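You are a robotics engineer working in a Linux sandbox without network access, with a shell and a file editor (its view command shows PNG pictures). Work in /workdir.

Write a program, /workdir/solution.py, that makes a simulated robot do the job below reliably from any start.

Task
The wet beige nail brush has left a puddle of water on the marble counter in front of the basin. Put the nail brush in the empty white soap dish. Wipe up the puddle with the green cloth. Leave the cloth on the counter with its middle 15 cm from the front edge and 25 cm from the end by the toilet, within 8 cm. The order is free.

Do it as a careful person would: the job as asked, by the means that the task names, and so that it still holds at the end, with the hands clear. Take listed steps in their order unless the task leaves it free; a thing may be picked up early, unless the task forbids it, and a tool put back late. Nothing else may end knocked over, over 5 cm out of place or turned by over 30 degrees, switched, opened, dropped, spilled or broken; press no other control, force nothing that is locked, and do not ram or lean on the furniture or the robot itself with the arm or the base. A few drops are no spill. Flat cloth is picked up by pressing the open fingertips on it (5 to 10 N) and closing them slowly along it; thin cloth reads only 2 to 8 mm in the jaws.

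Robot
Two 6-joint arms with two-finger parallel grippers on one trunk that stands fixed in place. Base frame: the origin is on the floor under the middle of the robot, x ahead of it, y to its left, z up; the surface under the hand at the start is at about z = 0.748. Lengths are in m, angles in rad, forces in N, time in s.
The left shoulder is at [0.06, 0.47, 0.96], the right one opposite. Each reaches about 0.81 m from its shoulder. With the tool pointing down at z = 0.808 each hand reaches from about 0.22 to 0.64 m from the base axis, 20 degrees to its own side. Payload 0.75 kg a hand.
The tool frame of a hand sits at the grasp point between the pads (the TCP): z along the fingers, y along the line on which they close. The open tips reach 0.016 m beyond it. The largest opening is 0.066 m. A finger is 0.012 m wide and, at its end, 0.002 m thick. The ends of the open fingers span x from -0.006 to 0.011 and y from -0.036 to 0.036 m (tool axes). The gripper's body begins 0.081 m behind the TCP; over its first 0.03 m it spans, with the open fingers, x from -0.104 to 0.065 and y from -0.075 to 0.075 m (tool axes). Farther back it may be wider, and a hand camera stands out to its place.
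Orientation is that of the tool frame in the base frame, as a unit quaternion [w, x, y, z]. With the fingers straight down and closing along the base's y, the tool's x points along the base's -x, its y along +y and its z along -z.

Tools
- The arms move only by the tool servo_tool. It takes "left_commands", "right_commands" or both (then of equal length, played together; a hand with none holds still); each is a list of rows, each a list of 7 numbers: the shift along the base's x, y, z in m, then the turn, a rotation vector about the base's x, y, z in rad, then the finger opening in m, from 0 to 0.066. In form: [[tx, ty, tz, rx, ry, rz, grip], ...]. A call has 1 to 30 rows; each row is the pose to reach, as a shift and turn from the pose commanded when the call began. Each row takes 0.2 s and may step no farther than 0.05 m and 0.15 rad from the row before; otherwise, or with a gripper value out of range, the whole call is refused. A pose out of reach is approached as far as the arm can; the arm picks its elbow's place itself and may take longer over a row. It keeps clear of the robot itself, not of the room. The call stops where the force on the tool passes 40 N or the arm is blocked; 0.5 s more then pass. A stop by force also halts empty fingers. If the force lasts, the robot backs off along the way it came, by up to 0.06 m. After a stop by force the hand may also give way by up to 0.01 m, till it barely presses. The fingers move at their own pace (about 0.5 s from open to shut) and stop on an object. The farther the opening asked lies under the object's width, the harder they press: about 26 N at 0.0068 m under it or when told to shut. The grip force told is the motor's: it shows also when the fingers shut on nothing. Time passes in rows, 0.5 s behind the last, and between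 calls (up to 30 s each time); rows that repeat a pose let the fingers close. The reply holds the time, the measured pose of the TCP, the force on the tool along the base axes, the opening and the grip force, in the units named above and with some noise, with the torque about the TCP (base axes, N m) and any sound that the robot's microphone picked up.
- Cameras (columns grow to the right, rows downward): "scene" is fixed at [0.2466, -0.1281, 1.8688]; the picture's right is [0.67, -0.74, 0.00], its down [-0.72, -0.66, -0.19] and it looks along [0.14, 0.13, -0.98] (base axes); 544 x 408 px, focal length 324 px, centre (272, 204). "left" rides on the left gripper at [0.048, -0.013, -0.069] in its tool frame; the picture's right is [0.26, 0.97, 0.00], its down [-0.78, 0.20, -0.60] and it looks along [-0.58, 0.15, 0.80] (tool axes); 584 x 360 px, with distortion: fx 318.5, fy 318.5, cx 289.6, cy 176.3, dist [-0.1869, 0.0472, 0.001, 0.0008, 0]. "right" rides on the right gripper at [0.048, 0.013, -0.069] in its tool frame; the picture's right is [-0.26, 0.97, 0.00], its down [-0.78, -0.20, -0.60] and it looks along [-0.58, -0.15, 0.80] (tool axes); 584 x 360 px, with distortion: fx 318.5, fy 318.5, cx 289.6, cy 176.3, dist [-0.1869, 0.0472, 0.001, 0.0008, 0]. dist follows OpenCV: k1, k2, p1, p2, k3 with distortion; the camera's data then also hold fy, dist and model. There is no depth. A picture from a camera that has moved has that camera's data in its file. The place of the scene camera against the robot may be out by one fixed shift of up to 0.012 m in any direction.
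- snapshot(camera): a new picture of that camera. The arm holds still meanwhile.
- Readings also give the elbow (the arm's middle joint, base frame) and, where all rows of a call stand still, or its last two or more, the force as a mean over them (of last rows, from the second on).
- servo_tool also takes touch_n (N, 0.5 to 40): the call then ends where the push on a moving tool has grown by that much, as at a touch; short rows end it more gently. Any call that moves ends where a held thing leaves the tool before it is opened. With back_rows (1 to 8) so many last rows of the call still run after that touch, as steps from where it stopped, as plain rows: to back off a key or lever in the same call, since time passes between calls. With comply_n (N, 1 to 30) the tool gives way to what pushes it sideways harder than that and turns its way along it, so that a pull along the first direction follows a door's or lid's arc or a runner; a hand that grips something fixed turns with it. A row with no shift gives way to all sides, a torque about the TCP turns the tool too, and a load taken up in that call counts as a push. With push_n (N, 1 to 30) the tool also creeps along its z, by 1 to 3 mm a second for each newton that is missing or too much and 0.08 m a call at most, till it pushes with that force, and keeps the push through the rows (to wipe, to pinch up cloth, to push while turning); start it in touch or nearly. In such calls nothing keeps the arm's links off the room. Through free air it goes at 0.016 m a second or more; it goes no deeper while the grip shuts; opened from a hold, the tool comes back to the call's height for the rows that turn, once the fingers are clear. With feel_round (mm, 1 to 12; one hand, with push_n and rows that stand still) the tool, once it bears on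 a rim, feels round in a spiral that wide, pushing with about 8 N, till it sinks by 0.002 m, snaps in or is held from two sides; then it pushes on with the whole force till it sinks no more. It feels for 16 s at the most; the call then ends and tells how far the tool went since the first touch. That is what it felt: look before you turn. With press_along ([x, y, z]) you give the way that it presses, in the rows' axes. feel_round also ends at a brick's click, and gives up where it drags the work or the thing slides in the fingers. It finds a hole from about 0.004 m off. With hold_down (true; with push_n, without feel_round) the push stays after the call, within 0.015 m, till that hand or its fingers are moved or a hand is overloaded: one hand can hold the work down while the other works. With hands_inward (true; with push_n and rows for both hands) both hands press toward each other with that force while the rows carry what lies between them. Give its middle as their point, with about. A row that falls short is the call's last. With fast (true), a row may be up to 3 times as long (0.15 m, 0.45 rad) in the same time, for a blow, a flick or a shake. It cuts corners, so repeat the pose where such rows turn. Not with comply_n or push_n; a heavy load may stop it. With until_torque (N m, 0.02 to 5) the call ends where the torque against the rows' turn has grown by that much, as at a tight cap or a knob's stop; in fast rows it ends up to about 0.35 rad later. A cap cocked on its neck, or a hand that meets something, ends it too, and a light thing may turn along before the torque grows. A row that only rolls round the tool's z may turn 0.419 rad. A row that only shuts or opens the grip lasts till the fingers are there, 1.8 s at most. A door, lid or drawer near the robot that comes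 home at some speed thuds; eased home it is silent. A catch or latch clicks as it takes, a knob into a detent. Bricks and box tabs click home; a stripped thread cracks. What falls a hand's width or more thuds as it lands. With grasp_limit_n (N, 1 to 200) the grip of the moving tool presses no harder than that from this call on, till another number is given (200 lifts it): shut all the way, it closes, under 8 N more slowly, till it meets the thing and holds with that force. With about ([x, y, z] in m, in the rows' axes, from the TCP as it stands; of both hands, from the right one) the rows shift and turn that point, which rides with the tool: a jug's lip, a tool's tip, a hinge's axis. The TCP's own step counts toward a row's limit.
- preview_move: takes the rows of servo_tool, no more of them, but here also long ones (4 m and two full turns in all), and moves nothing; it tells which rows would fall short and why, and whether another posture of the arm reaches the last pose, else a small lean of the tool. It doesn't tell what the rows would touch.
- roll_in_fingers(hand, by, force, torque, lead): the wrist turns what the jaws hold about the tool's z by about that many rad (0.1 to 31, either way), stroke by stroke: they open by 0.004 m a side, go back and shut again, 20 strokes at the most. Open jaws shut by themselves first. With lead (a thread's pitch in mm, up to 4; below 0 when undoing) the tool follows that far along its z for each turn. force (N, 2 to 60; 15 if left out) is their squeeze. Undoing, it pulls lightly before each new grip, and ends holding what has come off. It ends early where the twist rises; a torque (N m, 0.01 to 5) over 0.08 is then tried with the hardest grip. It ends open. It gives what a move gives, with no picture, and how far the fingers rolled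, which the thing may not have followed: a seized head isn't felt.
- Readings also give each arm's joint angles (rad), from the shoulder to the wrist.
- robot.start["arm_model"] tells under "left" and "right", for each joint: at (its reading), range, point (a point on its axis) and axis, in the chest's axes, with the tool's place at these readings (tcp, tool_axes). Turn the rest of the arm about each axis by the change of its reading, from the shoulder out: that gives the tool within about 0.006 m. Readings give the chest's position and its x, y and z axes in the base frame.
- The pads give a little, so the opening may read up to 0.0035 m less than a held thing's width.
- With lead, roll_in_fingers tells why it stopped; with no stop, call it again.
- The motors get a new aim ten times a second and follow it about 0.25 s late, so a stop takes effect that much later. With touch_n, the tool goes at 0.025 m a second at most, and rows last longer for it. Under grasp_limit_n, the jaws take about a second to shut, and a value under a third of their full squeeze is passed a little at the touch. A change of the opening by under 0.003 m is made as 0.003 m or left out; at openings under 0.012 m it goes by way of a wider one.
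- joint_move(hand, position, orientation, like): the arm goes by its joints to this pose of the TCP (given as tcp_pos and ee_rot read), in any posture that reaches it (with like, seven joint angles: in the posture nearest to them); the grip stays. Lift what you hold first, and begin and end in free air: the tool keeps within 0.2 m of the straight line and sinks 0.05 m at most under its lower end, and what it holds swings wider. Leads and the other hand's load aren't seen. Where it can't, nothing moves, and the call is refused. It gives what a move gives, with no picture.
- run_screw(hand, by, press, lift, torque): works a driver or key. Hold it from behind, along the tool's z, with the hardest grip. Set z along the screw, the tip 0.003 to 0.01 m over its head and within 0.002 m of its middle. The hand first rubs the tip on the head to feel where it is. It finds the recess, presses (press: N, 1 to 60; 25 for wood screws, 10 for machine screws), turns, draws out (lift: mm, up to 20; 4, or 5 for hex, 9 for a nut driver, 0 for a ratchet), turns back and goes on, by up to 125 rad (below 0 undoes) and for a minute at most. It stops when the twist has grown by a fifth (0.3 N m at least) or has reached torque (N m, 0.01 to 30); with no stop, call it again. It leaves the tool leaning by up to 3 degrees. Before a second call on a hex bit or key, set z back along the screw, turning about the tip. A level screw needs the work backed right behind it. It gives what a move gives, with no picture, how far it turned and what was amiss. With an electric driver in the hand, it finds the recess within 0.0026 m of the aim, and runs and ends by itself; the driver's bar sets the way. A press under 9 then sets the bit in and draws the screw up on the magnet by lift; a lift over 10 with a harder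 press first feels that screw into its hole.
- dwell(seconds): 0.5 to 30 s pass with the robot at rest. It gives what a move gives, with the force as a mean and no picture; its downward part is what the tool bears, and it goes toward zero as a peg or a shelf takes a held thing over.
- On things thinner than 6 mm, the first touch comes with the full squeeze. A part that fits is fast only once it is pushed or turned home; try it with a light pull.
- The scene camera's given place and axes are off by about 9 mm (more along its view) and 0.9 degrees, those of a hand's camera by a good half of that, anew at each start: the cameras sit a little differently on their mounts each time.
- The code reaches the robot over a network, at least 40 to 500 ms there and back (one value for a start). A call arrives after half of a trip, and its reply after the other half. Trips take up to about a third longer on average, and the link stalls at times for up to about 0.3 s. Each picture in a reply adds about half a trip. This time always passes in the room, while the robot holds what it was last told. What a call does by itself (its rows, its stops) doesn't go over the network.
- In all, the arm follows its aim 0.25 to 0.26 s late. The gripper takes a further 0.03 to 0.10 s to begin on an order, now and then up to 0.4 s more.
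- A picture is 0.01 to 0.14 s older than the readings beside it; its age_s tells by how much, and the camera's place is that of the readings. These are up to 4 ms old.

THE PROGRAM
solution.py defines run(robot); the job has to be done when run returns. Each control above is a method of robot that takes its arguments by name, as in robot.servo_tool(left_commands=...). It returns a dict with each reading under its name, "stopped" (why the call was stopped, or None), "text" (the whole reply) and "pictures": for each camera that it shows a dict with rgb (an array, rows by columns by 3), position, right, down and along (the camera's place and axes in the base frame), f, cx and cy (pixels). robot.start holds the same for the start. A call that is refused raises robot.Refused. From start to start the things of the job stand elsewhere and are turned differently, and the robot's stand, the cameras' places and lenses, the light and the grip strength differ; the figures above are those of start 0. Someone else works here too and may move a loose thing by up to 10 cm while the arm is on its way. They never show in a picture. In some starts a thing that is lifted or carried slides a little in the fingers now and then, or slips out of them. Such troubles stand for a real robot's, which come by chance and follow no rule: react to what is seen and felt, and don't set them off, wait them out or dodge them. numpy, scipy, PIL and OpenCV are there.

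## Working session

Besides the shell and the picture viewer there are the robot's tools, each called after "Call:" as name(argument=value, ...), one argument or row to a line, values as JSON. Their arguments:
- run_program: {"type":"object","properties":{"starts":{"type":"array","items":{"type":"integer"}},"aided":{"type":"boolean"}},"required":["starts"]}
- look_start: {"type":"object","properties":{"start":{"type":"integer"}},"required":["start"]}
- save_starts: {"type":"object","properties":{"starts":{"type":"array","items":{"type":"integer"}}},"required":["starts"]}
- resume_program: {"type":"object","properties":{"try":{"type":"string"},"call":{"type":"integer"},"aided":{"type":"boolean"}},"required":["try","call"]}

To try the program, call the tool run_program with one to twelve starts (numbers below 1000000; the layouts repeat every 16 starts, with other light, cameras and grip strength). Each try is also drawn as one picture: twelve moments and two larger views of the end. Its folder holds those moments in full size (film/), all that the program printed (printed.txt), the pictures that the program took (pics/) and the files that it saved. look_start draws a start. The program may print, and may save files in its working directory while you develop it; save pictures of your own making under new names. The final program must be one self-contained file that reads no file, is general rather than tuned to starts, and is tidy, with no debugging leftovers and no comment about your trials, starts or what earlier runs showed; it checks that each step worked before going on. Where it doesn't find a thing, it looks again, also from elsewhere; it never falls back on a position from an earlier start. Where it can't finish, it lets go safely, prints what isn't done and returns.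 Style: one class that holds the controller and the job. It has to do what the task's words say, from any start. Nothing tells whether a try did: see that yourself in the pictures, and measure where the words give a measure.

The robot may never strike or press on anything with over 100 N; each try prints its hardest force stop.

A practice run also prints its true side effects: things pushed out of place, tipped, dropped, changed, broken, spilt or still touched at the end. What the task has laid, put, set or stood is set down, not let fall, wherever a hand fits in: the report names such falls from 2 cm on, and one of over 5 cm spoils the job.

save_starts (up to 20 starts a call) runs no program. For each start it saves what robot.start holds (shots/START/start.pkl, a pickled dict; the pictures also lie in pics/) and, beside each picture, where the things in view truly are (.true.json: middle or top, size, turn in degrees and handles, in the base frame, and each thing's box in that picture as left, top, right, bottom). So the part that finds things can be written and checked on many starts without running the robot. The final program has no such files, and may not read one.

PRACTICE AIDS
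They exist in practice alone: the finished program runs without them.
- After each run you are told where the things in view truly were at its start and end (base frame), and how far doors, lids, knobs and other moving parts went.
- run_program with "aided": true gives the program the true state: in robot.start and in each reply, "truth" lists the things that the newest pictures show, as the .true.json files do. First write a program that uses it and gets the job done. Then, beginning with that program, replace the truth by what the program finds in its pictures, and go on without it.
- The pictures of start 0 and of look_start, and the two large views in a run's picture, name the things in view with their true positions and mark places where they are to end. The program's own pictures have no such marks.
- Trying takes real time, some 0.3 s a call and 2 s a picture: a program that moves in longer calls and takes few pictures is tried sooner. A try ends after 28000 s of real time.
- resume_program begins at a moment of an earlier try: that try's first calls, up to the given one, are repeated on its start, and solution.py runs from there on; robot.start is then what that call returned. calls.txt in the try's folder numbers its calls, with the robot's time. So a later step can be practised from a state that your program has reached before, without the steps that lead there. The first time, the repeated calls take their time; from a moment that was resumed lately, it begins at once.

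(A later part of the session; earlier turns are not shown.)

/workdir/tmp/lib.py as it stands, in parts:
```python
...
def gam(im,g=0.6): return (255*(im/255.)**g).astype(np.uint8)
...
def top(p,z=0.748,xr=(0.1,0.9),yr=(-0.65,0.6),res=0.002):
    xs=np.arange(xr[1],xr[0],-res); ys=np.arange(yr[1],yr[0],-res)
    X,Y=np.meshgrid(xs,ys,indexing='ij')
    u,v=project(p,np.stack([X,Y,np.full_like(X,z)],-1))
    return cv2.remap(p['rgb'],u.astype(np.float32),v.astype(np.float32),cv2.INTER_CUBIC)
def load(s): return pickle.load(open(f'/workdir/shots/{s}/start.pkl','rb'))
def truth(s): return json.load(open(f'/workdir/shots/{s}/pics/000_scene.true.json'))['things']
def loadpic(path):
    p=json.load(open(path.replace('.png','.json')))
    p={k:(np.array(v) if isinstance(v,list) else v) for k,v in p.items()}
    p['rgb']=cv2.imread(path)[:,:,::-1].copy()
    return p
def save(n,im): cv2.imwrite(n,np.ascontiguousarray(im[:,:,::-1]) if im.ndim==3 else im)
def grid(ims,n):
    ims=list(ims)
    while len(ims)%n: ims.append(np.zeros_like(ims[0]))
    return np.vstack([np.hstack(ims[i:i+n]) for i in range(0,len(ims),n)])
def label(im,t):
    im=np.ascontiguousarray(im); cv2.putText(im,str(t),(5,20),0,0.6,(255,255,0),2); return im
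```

View /workdir/tmp/top0.png

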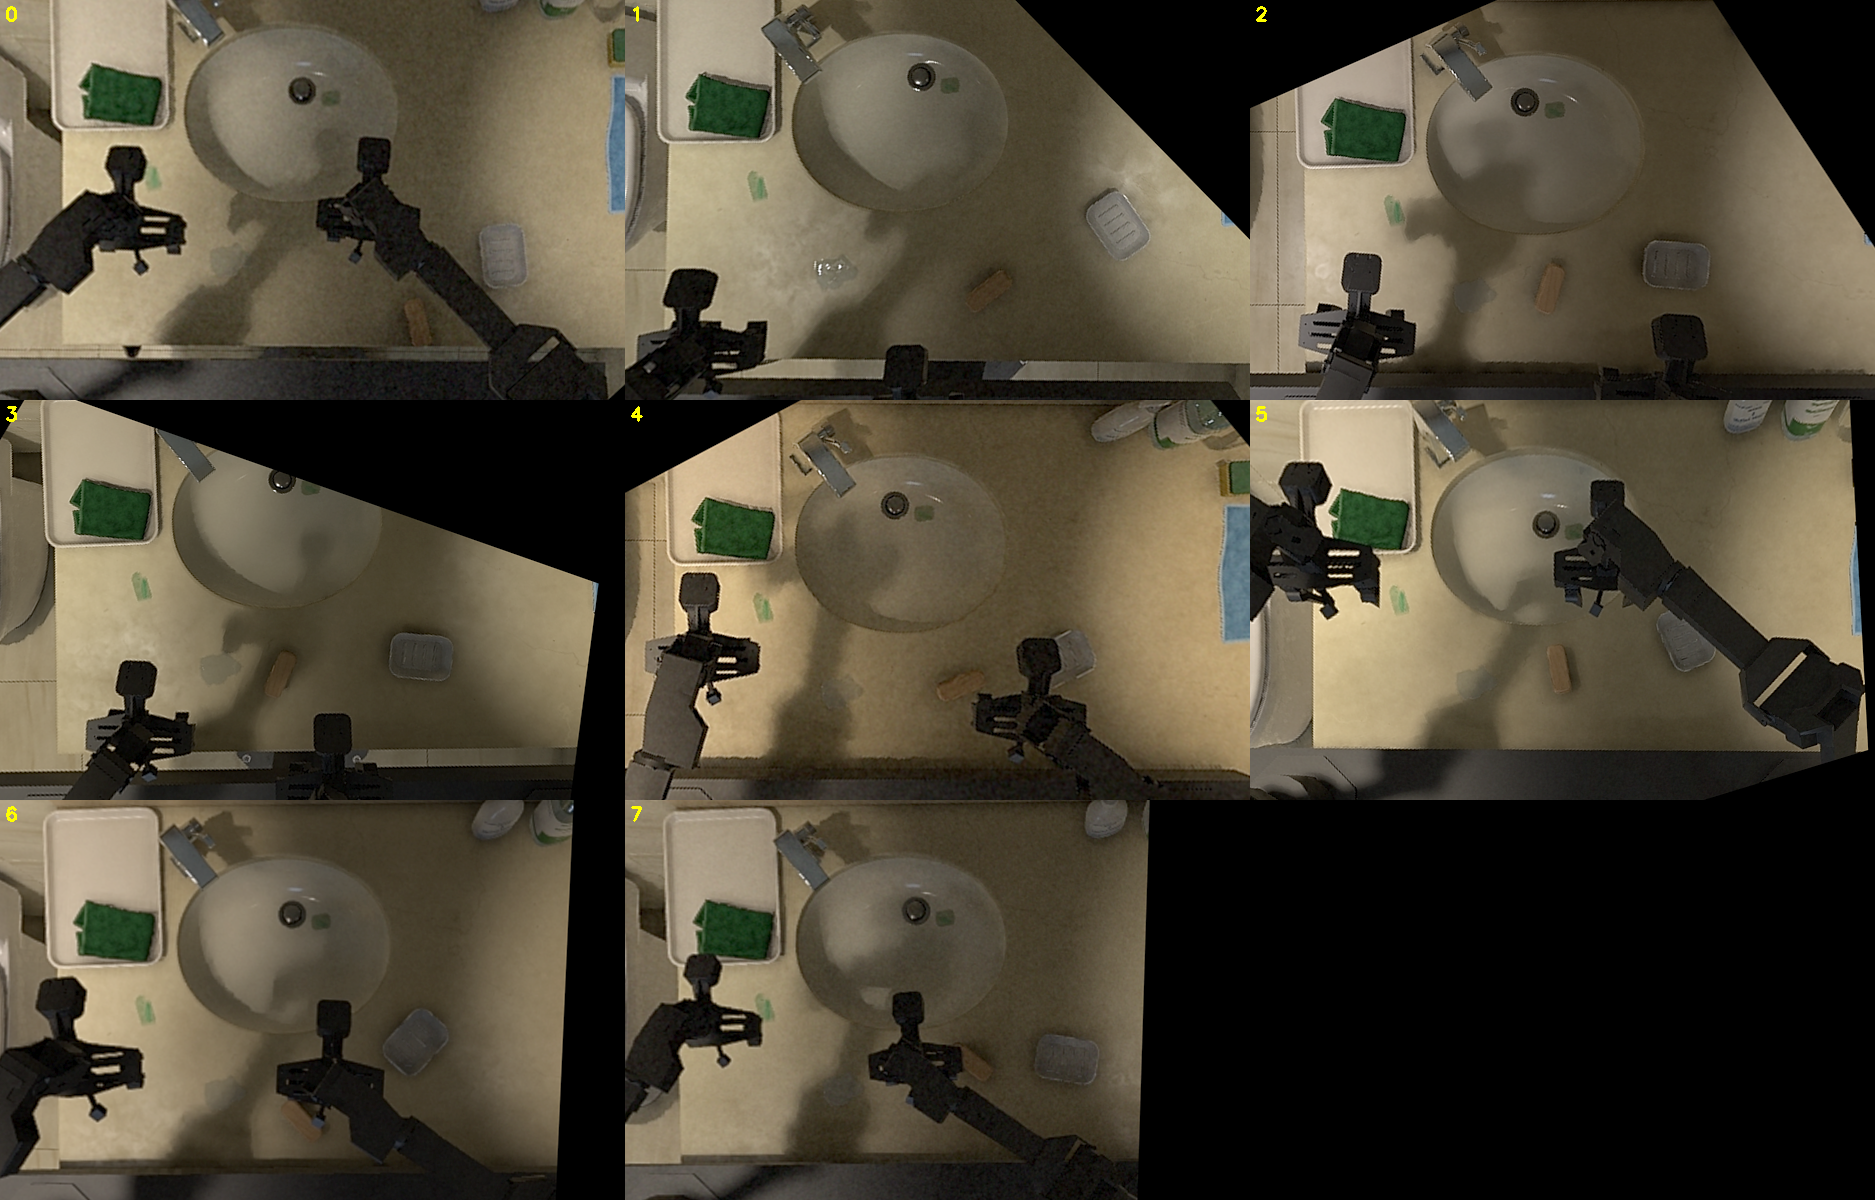

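View /workdir/tmp/top1.png

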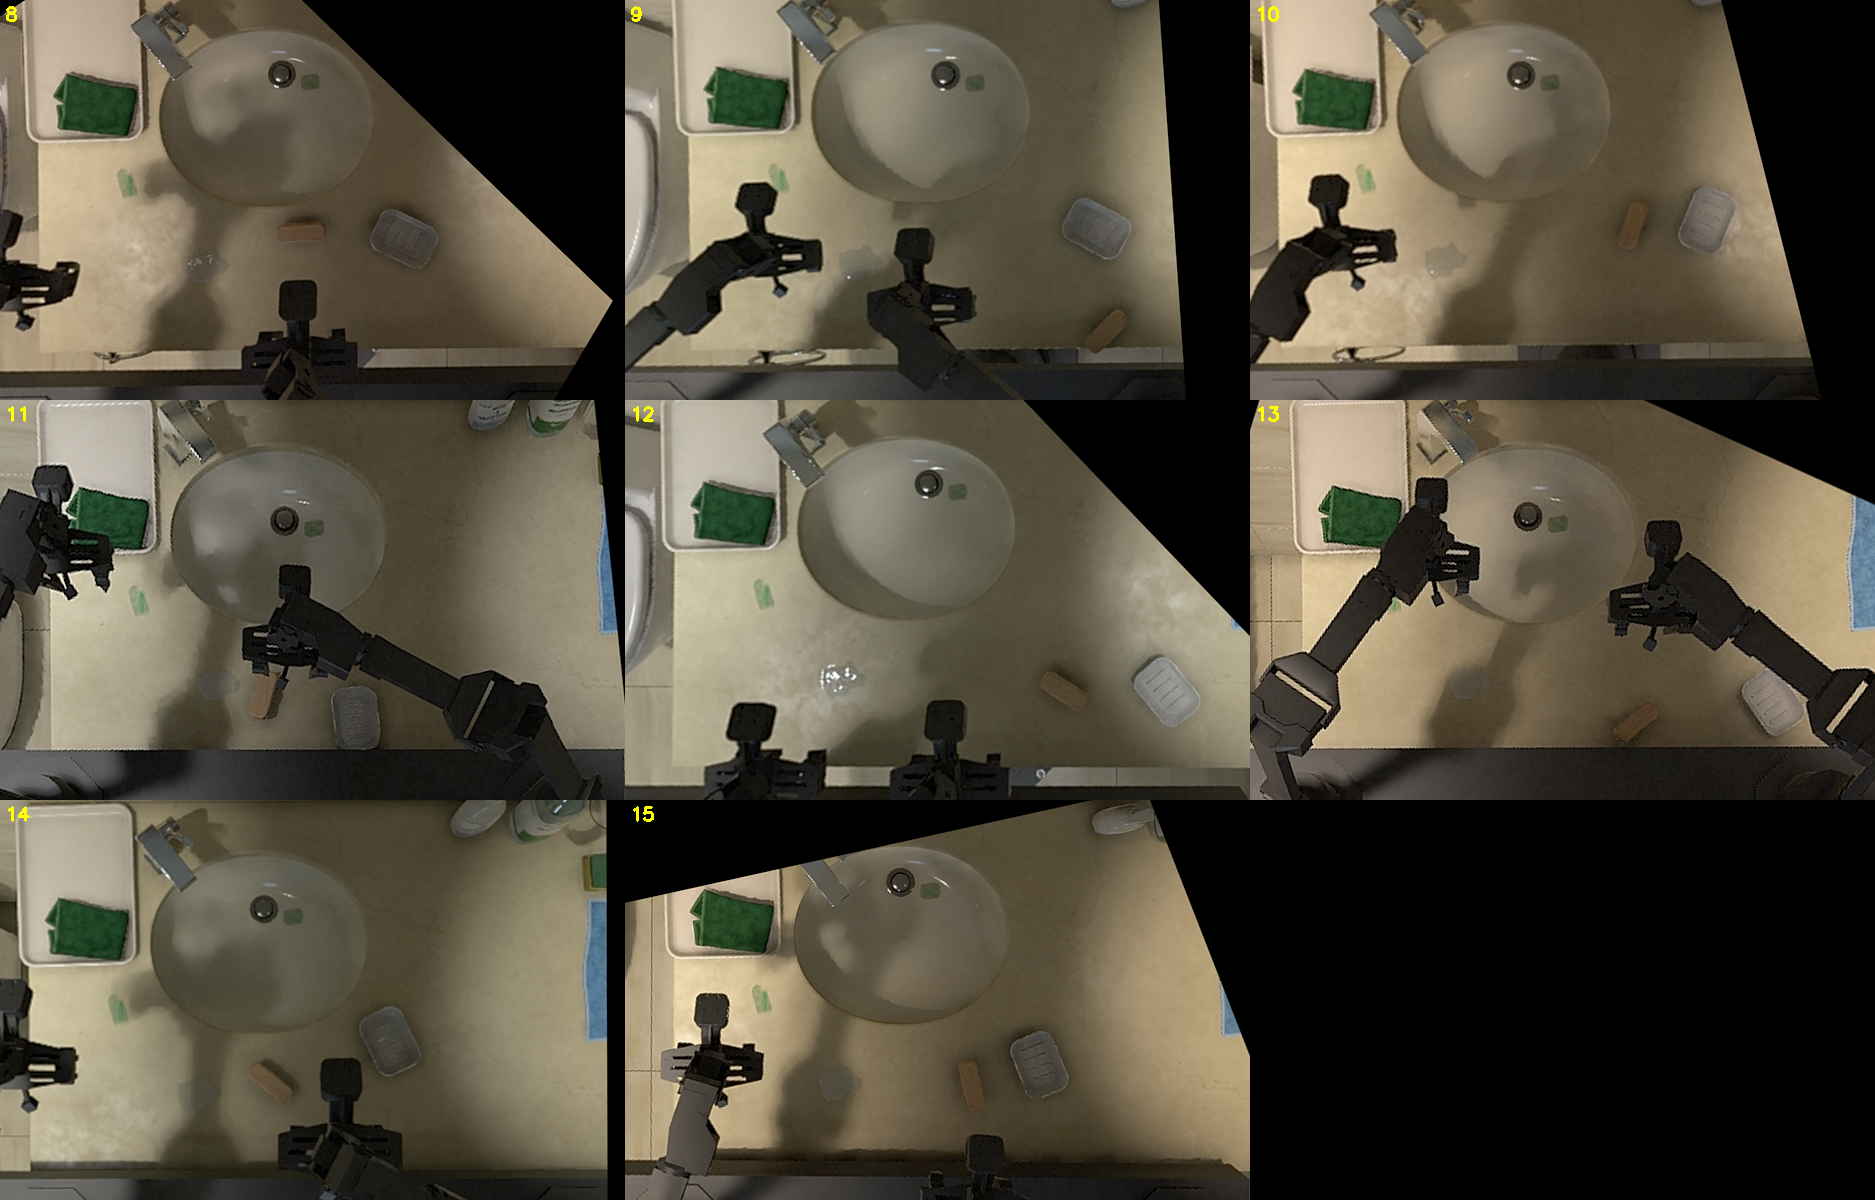

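```bash
cd /workdir/tmp; cat > m3.py <<'E'
from lib import *
ims=[]
for s in range(16):
    t=[x for x in truth(s) if x['name']=='counter front strip'][0]['top']
    ox,oy=t[0]-0.335,t[1]+0.25
    im=top(load(s)['pictures']['scene'],xr=(0.25+ox,0.49+ox),yr=(0.01+oy,0.25+oy),res=0.0008)
    im=im.astype(float); im=im/np.percentile(im,97)*230
    ims.append(label(np.clip(im,0,255).astype(np.uint8),s))
save('pud.png',grid(ims,6))
ims=[]
for s in [0,1,2,3,4,6]:
    for c in ['left','right']:
        ims.append(label(gam(load(s)['pictures'][c]['rgb'],0.7),f'{s} {c}'))
save('hand.png',grid(ims,3))
E
python3 m3.py
```

```text
(no output)
```

View /workdir/tmp/pud.png

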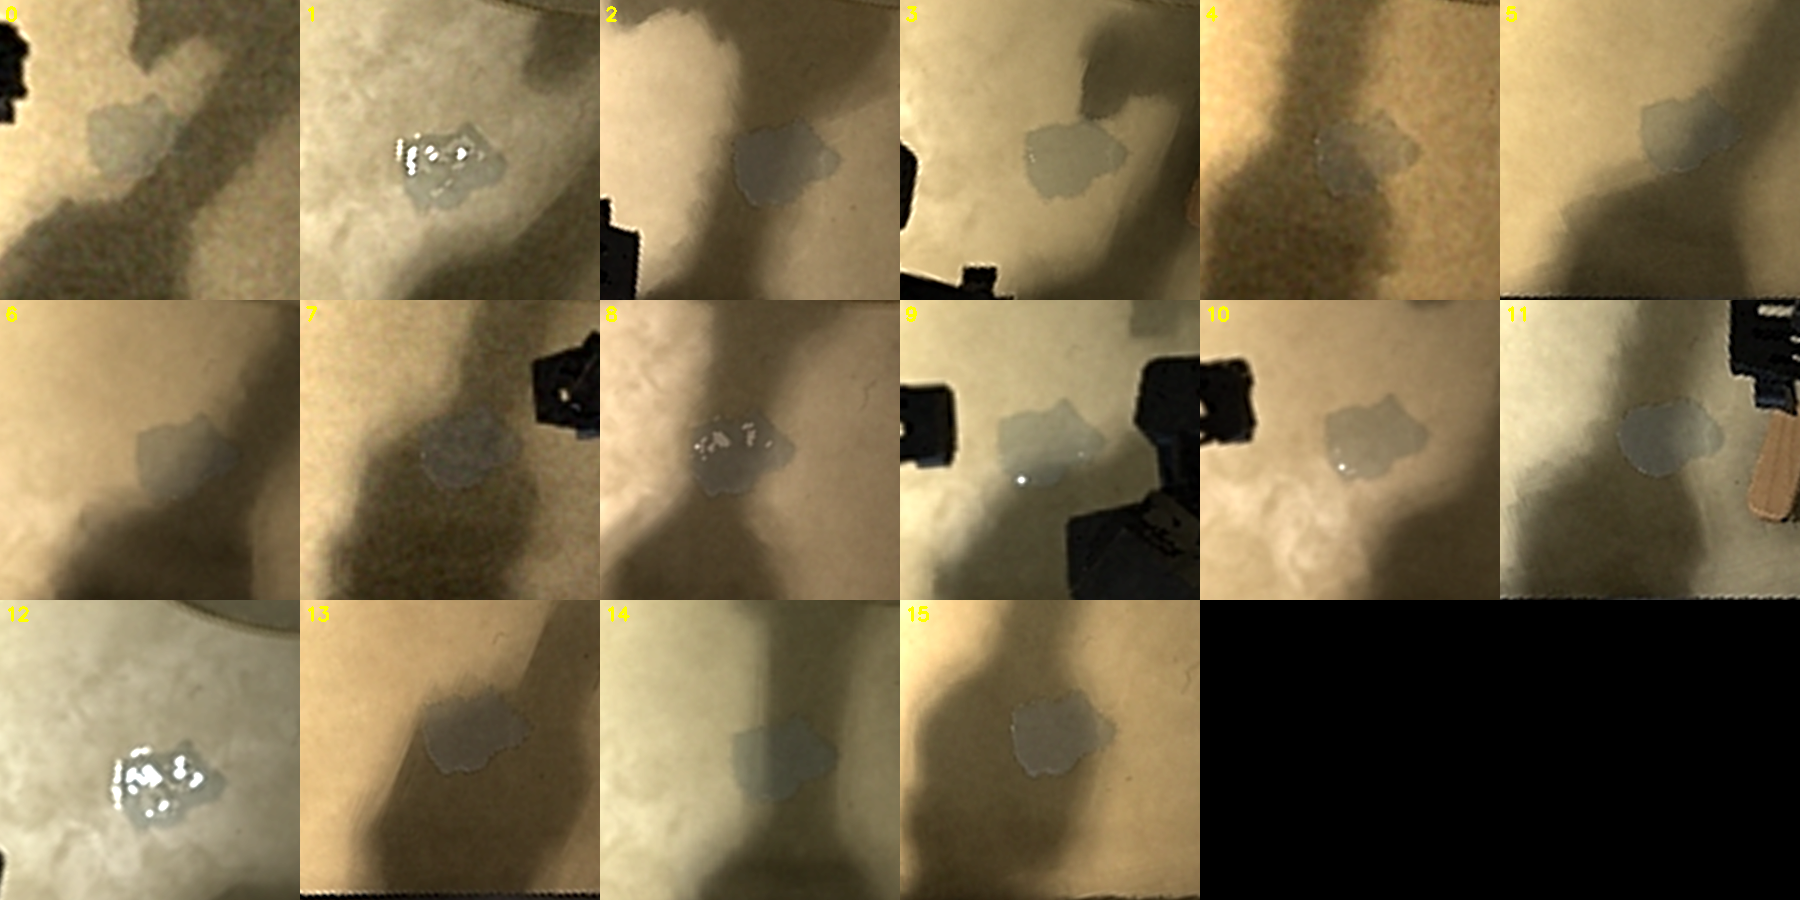

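View /workdir/tmp/hand.png

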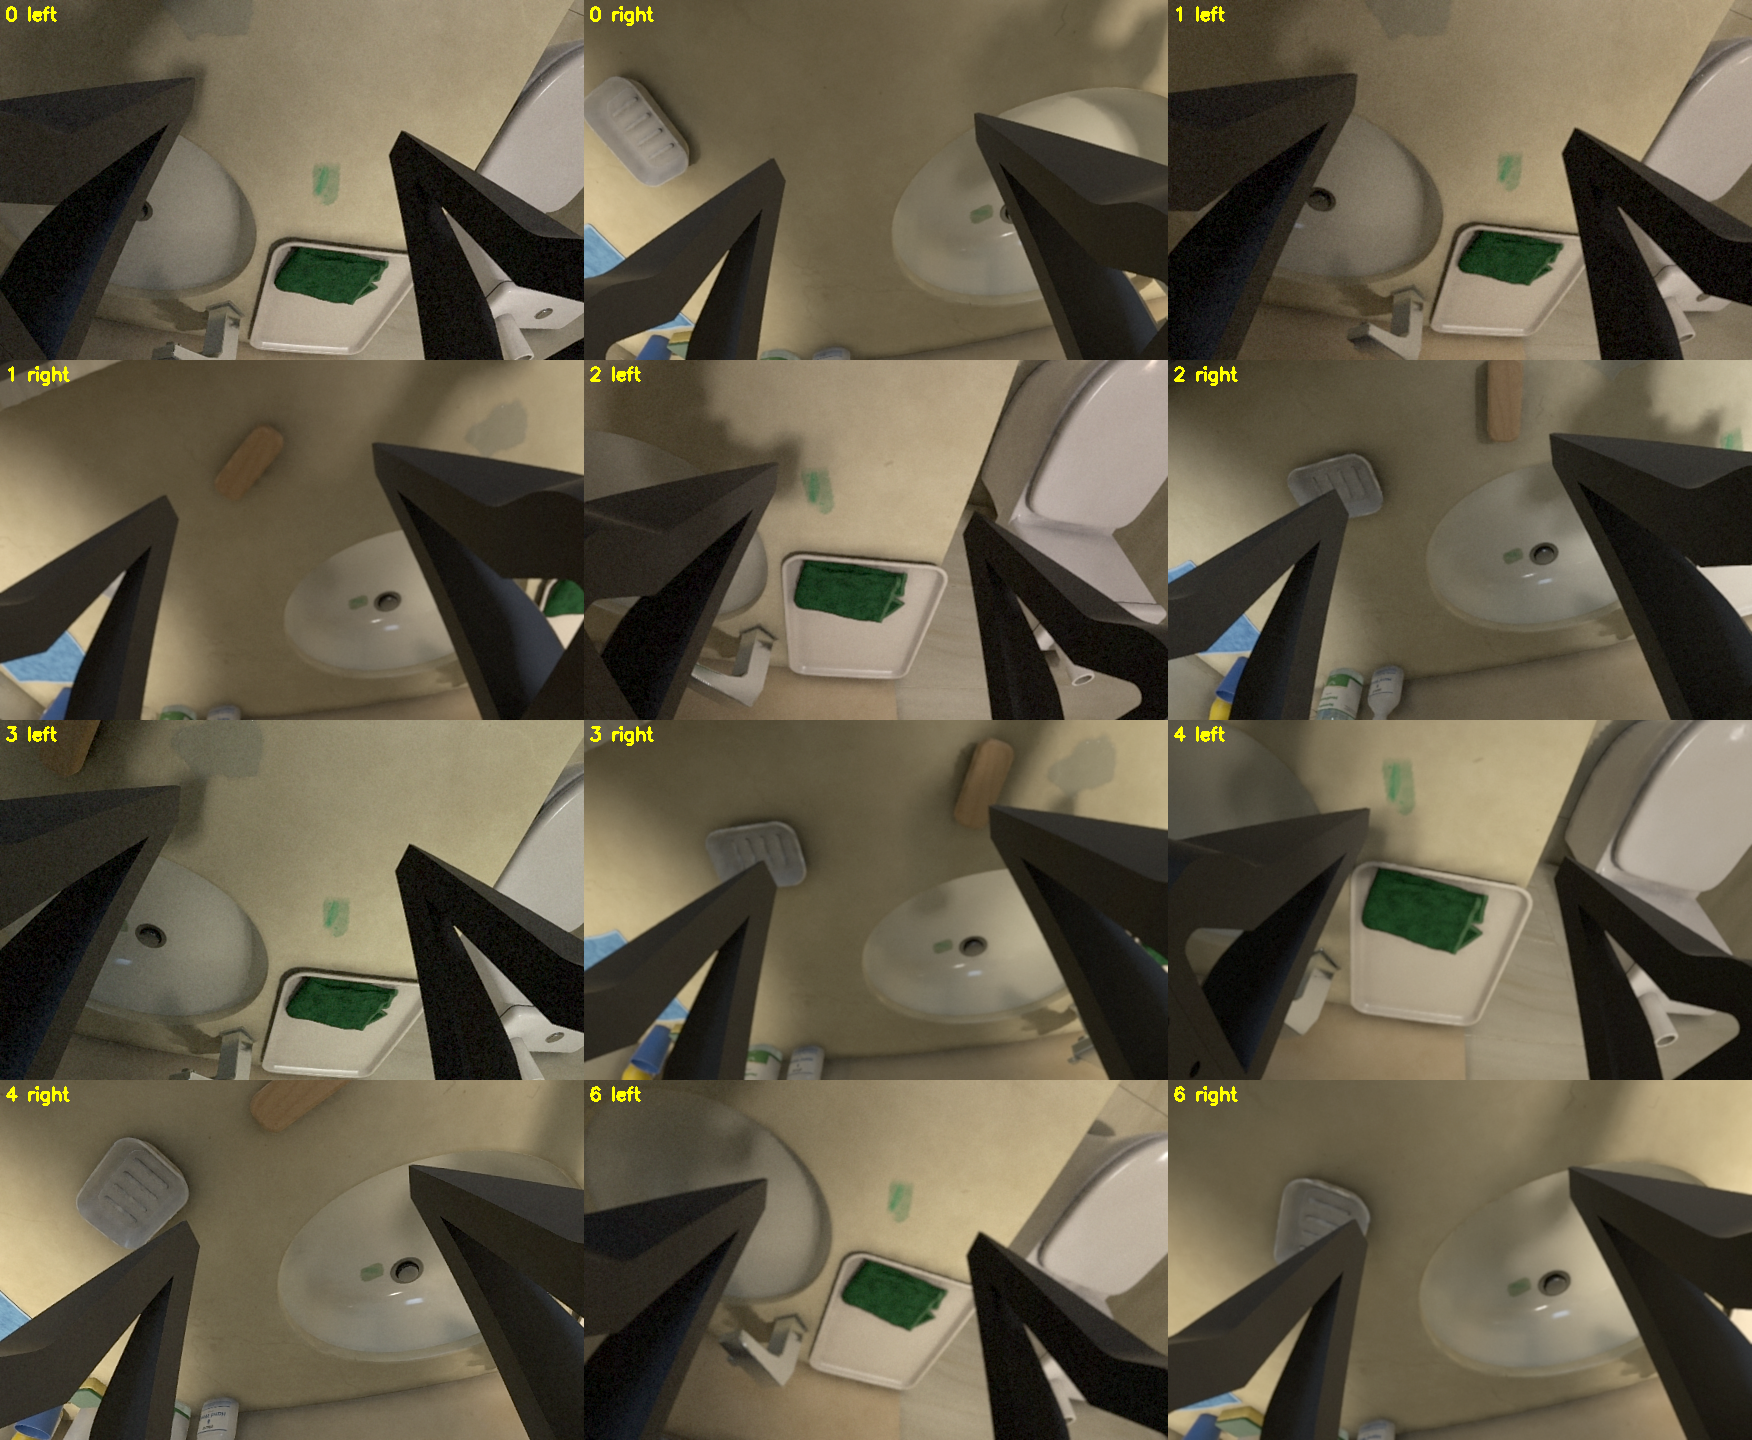

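```bash
cd /workdir; cat > solution.py <<'E'
import numpy as np, pickle, os, time
from scipy.spatial.transform import Rotation as Rot
DOWN=Rot.from_quat([0,1,0,0])
def orient(yaw=0,lean=0): # lean: fingers point forward
    return Rot.from_euler('z',yaw)*Rot.from_euler('y',-lean)*DOWN
class C:
    def __init__(s,r):
        s.r=r; s.last=r.start; s.grip={'left':.066,'right':.066}; s.log=[]
    def pos(s,h): return np.array(s.last[h+'_tcp_pos'])
    def rot(s,h):
        w,x,y,z=s.last[h+'_ee_rot']; return Rot.from_quat([x,y,z,w])
    def go(s,h,p,R,step=0.03,**kw):
        d=np.array(p)-s.pos(h); rv=(R*s.rot(h).inv()).as_rotvec()
        n=int(max(1,np.ceil(np.linalg.norm(d)/step),np.ceil(np.linalg.norm(rv)/0.12)))
        rows=[list(map(float,[*(d*k/n),*(rv*k/n),s.grip[h]])) for k in range(1,n+1)]
        rows+= [rows[-1]]*min(2,30-n)
        t=time.time()
        s.last=s.r.servo_tool(**{h+'_commands':rows},**kw)
        print('go',h,np.round(p,3),'err',np.round(s.pos(h)-p,4),np.round(np.degrees((s.rot(h)*R.inv()).as_rotvec()),1),s.last[h+'_ft_force'],s.last['stopped'],list(s.last.get('pictures',{})),round(time.time()-t,1),s.last['time'])
    def snap(s,c):
        r=s.r.snapshot(camera=c); s.log.append((c,r,s.last)); return r
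def run(robot):
    c=C(robot); print(os.getcwd(), [x for x in dir(robot) if x[0]!='_'])
    c.go('left',[0.3,0.5,1.0],orient()); print(c.last['text']); print(c.last.keys())
    c.go('right',[0.3,-0.55,1.0],orient())
    r=c.snap('scene'); print(r['text'], r.keys())
    T={t['name']:t for t in robot.start['truth'] if 'centre' in t}
    b=np.array(T['nail brush']['centre']); yaw=np.radians((T['nail brush']['yaw']+90)%180-90)
    for z in (0.2,0.12,0.06):
        c.go('right',b+[0,0,z],orient(yaw)); c.snap('right')
    c.go('right',b+[0,0,0.06],orient(yaw)); c.snap('right')
    c.go('right',b+[0,0,0.06],orient(yaw+1.4 if yaw<0 else yaw-1.4)); c.snap('right')
    b=np.array(T['soap dish']['centre']); yaw=np.radians((T['soap dish']['yaw']+90)%180-90)
    for z in (0.2,0.12,0.06):
        c.go('right',b+[0,0,z],orient(yaw)); c.snap('right')
    b=np.array(T['green cloth']['centre'])
    for lean in (0,0.15,0.3,0.45):
        for z in (0,0.1,0.2):
            d=b+[0,0,z]-c.pos('left'); rv=(orient(0,lean)*c.rot('left').inv()).as_rotvec()
            print(lean,z,robot.preview_move(left_commands=[list(map(float,[*d,*rv,0.066]))])['text'])
    for z in (0.2,0.12,0.06):
        c.go('left',b+[-0.4*z,0,z],orient(0,0.4)); c.snap('left')
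    c.snap('scene')
    pickle.dump(c.log,open('log.pkl','wb'))
E
```

```text
(no output)
```

Call:
run_program(
  starts=[3],
  aided=true,
)

```text
start 3: the program ran to its end; ended at 40 s after 38 calls; force stops 0; side effects: none; picture: runs/002_start3/film.png
truly, at the start (base frame, m): nail brush middle [0.364, 0.041, 0.765], turned -26.0 degrees; soap dish top [0.394, -0.239, 0.758], turned -96.0 degrees; green cloth middle [0.688, 0.372, 0.76], its own corners [[0.697, 0.46, 0.752], [0.746, 0.417, 0.754], [0.712, 0.467, 0.752], [0.668, 0.401, 0.757]], 21% lying open; counter front strip top [0.335, -0.2, 0.748], turned -90.0 degrees; soap dish middle [0.394, -0.239, 0.76], turned -96.0 degrees
truly, at the end (base frame, m): nail brush middle [0.364, 0.041, 0.765], turned -26.0 degrees; soap dish top [0.394, -0.239, 0.758], turned -96.0 degrees; green cloth middle [0.688, 0.372, 0.76], its own corners [[0.697, 0.46, 0.752], [0.746, 0.417, 0.754], [0.712, 0.467, 0.752], [0.668, 0.401, 0.757]], 21% lying open; soap dish middle [0.394, -0.239, 0.76], turned -96.0 degrees; white tray middle [0.78, 0.4, 0.756], turned -88.0 degrees; pop-up drain stopper middle [0.77, 0.037, 0.614], slid to -0.0 (shut 0.0, open 0.01)
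truly, parts that move: towel ring turns from 0 (shut) to 100 (open) degrees: 0 at the start, 0 to 0 on the way, 0 at the end; pop-up drain stopper slides from 0 (shut) to 10 (open) mm: -0 at the start, -0 to -0 on the way, -0 at the end
[] 1.4 16.8
go right [0.364 0.041 0.825] err [ 0.0002 -0.0002 -0.0045] [-0.1 -0.1 -0.1] [1.4, 1.7, -7.6] None [] 1.0 18.4
go right [0.364 0.041 0.825] err [0.001  0.0017 0.0196] [ 0.9  3.2 -6.1] [3.7, 4.8, 1.5] None [] 2.7 21.9
go right [ 0.394 -0.239  0.96 ] err [ 0.0024  0.0043 -0.0001] [ 0.5  1.8 -0.2] [13.3, 10.4, -0.9] None [] 2.3 25.6
go right [ 0.394 -0.239  0.88 ] err [ 0.0001 -0.0019  0.0143] [ 1.1 -1.2  0.3] [2.0, 1.4, 5.5] None [] 1.3 27.6
go right [ 0.394 -0.239  0.82 ] err [ 0.     -0.0014  0.0017] [-0.2 -0.2  0.1] [1.6, 0.3, 5.1] None [] 1.7 29.6
0 0 left hand would fall short: row 1 (row 1: joint 2 at its end (1 is at the shoulder); short by 0.035 m and 0.0 rad; no clear posture reaches the last pose from here; it does with the tool turned by [0.0, -0.524, 0.0] rad about the base axes)
0 0.1 left hand would fall short: row 1 (row 1: the arm is stretched; short by 0.041 m and 0.0 rad; no clear posture reaches the last pose from here; it does with the tool turned by [0.0, -0.524, 0.0] rad about the base axes)
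0 0.2 left hand would fall short: row 1 (row 1: the arm is stretched; short by 0.065 m and 0.0 rad; no clear posture reaches the last pose from here; it does with the tool turned by [0.0, -0.524, 0.0] rad about the base axes)
0.15 0 left hand would fall short: row 1 (row 1: joint 2 at its end (1 is at the shoulder); short by 0.004 m and 0.0 rad; no clear posture reaches the last pose from here; it does with the tool turned by [0.0, -0.262, 0.0] rad about the base axes)
0.15 0.1 left hand would fall short: row 1 (row 1: joint 2 at its end (1 is at the shoulder); short by 0.006 m and 0.0 rad; no clear posture reaches the last pose from here; it does with the tool turned by [0.0, -0.262, 0.0] rad about the base axes)
0.15 0.2 left hand would fall short: row 1 (row 1: the arm is stretched; short by 0.036 m and 0.017 rad; no clear posture reaches the last pose from here; it does with the tool turned by [0.0, -0.524, 0.0] rad about the base axes)
0.3 0 every row is in reach
0.3 0.1 every row is in reach
0.3 0.2 every row is in reach
0.45 0 every row is in reach
0.45 0.1 every row is in reach
0.45 0.2 every row is in reach
go left [0.608 0.372 0.96 ] err [-0.0035  0.0024 -0.0027] [0.2 0.1 0. ] [-17.0, 4.2, -0.9] None [] 2.8 35.8
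go left [0.64  0.372 0.88 ] err [-0.0021 -0.0027  0.0003] [ 0.  -0.  -0.2] [-18.0, 2.0, 1.5] None [] 1.2 37.8
go left [0.664 0.372 0.82 ] err [ 0.0005  0.0003 -0.0003] [-0.1 -0.  -0. ] [-20.6, 2.6, 2.9] None [] 1.3 39.8
```

```bash
cd /workdir; ls runs runs/002_start3 runs/002_start3/pics; head -45 runs/002_start3/printed.txt; cd tmp; cat > m4.py <<'E'
from lib import *
import glob,sys
fs=sorted(f for f in glob.glob(sys.argv[1]+'/pics/*.png') if 'scene' not in f)
if len(sys.argv)>2: fs=fs[int(sys.argv[2]):int(sys.argv[3])]
save('v.png',grid([label(gam(loadpic(f)['rgb'],0.7),f.split('/')[-1][:-4]) for f in fs],3))
E
python3 m4.py ../runs/002_start3
```

```text
runs:
002_start3

runs/002_start3:
calls.txt
film
film.png
log.pkl
pics
printed.txt
solution.py

runs/002_start3/pics:
000_left.json
000_left.png
000_right.json
000_right.png
000_scene.json
000_scene.png
004_scene.json
004_scene.png
007_right.json
007_right.png
009_right.json
009_right.png
011_right.json
011_right.png
014_right.json
014_right.png
016_right.json
016_right.png
019_right.json
019_right.png
021_right.json
021_right.png
023_right.json
023_right.png
039_left.json
039_left.png
041_left.json
041_left.png
043_left.json
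043_left.png
044_scene.json
044_scene.png
/workdir/runs/002_start3 ['Refused', 'start']
go left [0.3 0.5 1. ] err [ 0.003  -0.0015  0.    ] [-0.5  0.7  0. ] [13.9, -0.1, 0.0] None [] 2.9 3.0
time: 3.0
left_tcp_pos: [0.303, 0.4985, 1.0]
left_ee_rot: [-0.006, 0.0, 1.0, -0.004]
left_ft_force: [13.9, -0.1, 0.0]
left_mean force: [13.52, 0.34, 0.89]
left_torque: [0.15, -0.4, 0.0]
left_finger_gap: 0.0659
left_grasp_force: 0.1
left_joint angles: [-0.124, -0.347, 0.0, 2.129, 0.009, 1.374, -0.126]
left_elbow: [0.014, 0.464, 1.2619]
right_tcp_pos: [0.2873, -0.0383, 1.0409]
right_ee_rot: [-0.004, -0.001, 1.0, -0.004]
right_ft_force: [-1.3, -1.5, -2.0]
right_mean force: [-1.71, -1.88, -0.82]
right_torque: [-0.13, -0.08, -0.06]
right_finger_gap: 0.0659
right_grasp_force: 0.1
right_joint angles: [1.086, 0.489, 0.0, 0.935, 0.002, 1.728, 1.082]
right_elbow: [0.1499, -0.299, 1.1968]
left joints allow a turn about the tool's z of: [2.793, -3.142]
chest position: [0.0001, 0.0002, 0.96]
chest axes: [[1.0, 0.0, 0.0], [0.0, 1.0, 0.0], [0.0, 0.0, 1.0]]
dict_keys(['stopped', 'text', 'time', 'left_tcp_pos', 'left_ee_rot', 'left_ft_force', 'left_mean force', 'left_torque', 'left_finger_gap', 'left_grasp_force', 'left_joint angles', 'left_elbow', 'right_tcp_pos', 'right_ee_rot', 'right_ft_force', 'right_mean force', 'right_torque', 'right_finger_gap', 'right_grasp_force', 'right_joint angles', 'right_elbow', "left joints allow a turn about the tool's z of", 'chest position', 'chest axes', 'truth', 'pictures'])
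go right [ 0.3  -0.55  1.  ] err [-0.0038  0.0008  0.0076] [ 1.3  0.1 -0.1] [-9.4, 4.4, -2.8] None [] 4.9 7.8
taken dict_keys(['stopped', 'text', 'taken', 'truth', 'pictures'])
go right [0.364 0.041 0.965] err [ 0.0003 -0.0326 -0.0034] [-1.4 -0.1  1.8] [-5.7, -10.3, -0.2] None [] 3.2 13.0
go right [0.364 0.041 0.885] err [-0.0022 -0.001  -0.0074] [-0.6  0.  -0.2] [1.4, 0.5, -0.6] None [] 1.8 15.0
go right [0.364 0.041 0.825] err [-0.0037 -0.0042 -0.0165] [-1.4  1.1 -0.1] [17.7, 30.4, -4.2] None [] 1.4 16.8
go right [0.364 0.041 0.825] err [ 0.0002 -0.0002 -0.0045] [-0.1 -0.1 -0.1] [1.4, 1.7, -7.6] None [] 1.0 18.4
go right [0.364 0.041 0.825] err [0.001  0.0017 0.0196] [ 0.9  3.2 -6.1] [3.7, 4.8, 1.5] None [] 2.7 21.9
go right [ 0.394 -0.239  0.96 ] err [ 0.0024  0.0043 -0.0001] [ 0.5  1.8 -0.2] [13.3, 10.4, -0.9] None [] 2.3 25.6
go right [ 0.394 -0.239  0.88 ] err [ 0.0001 -0.0019  0.0143] [ 1.1 -1.2  0.3] [2.0, 1.4, 5.5] None [] 1.3 27.6
go right [ 0.394 -0.239  0.82 ] err [ 0.     -0.0014  0.0017] [-0.2 -0.2  0.1] [1.6, 0.3, 5.1] None [] 1.7 29.6
0 0 left hand would fall short: row 1 (row 1: joint 2 at its end (1 is at the shoulder); short by 0.035 m and 0.0 rad; no clear posture reaches the last pose from here; it does with the tool turned by [0.0, -0.524, 0.0] rad about the base axes)
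0 0.1 left hand would fall short: row 1 (row 1: the arm is stretched; short by 0.041 m and 0.0 rad; no clear posture reaches the last pose from here; it does with the tool turned by [0.0, -0.524, 0.0] rad about the base axes)
0 0.2 left hand would fall short: row 1 (row 1: the arm is stretched; short by 0.065 m and 0.0 rad; no clear posture reaches the last pose from here; it does with the tool turned by [0.0, -0.524, 0.0] rad about the base axes)
0.15 0 left hand would fall short: row 1 (row 1: joint 2 at its end (1 is at the shoulder); short by 0.004 m and 0.0 rad; no clear posture reaches the last pose from here; it does with the tool turned by [0.0, -0.262, 0.0] rad about the base axes)
0.15 0.1 left hand would fall short: row 1 (row 1: joint 2 at its end (1 is at the shoulder); short by 0.006 m and 0.0 rad; no clear posture reaches the last pose from here; it does with the tool turned by [0.0, -0.262, 0.0] rad about the base axes)
0.15 0.2 left hand would fall short: row 1 (row 1: the arm is stretched; short by 0.036 m and 0.017 rad; no clear posture reaches the last pose from here; it does with the tool turned by [0.0, -0.524, 0.0] rad about the base axes)
0.3 0 every row is in reach
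0.3 0.1 every row is in reach
0.3 0.2 every row is in reach
0.45 0 every row is in reach
```

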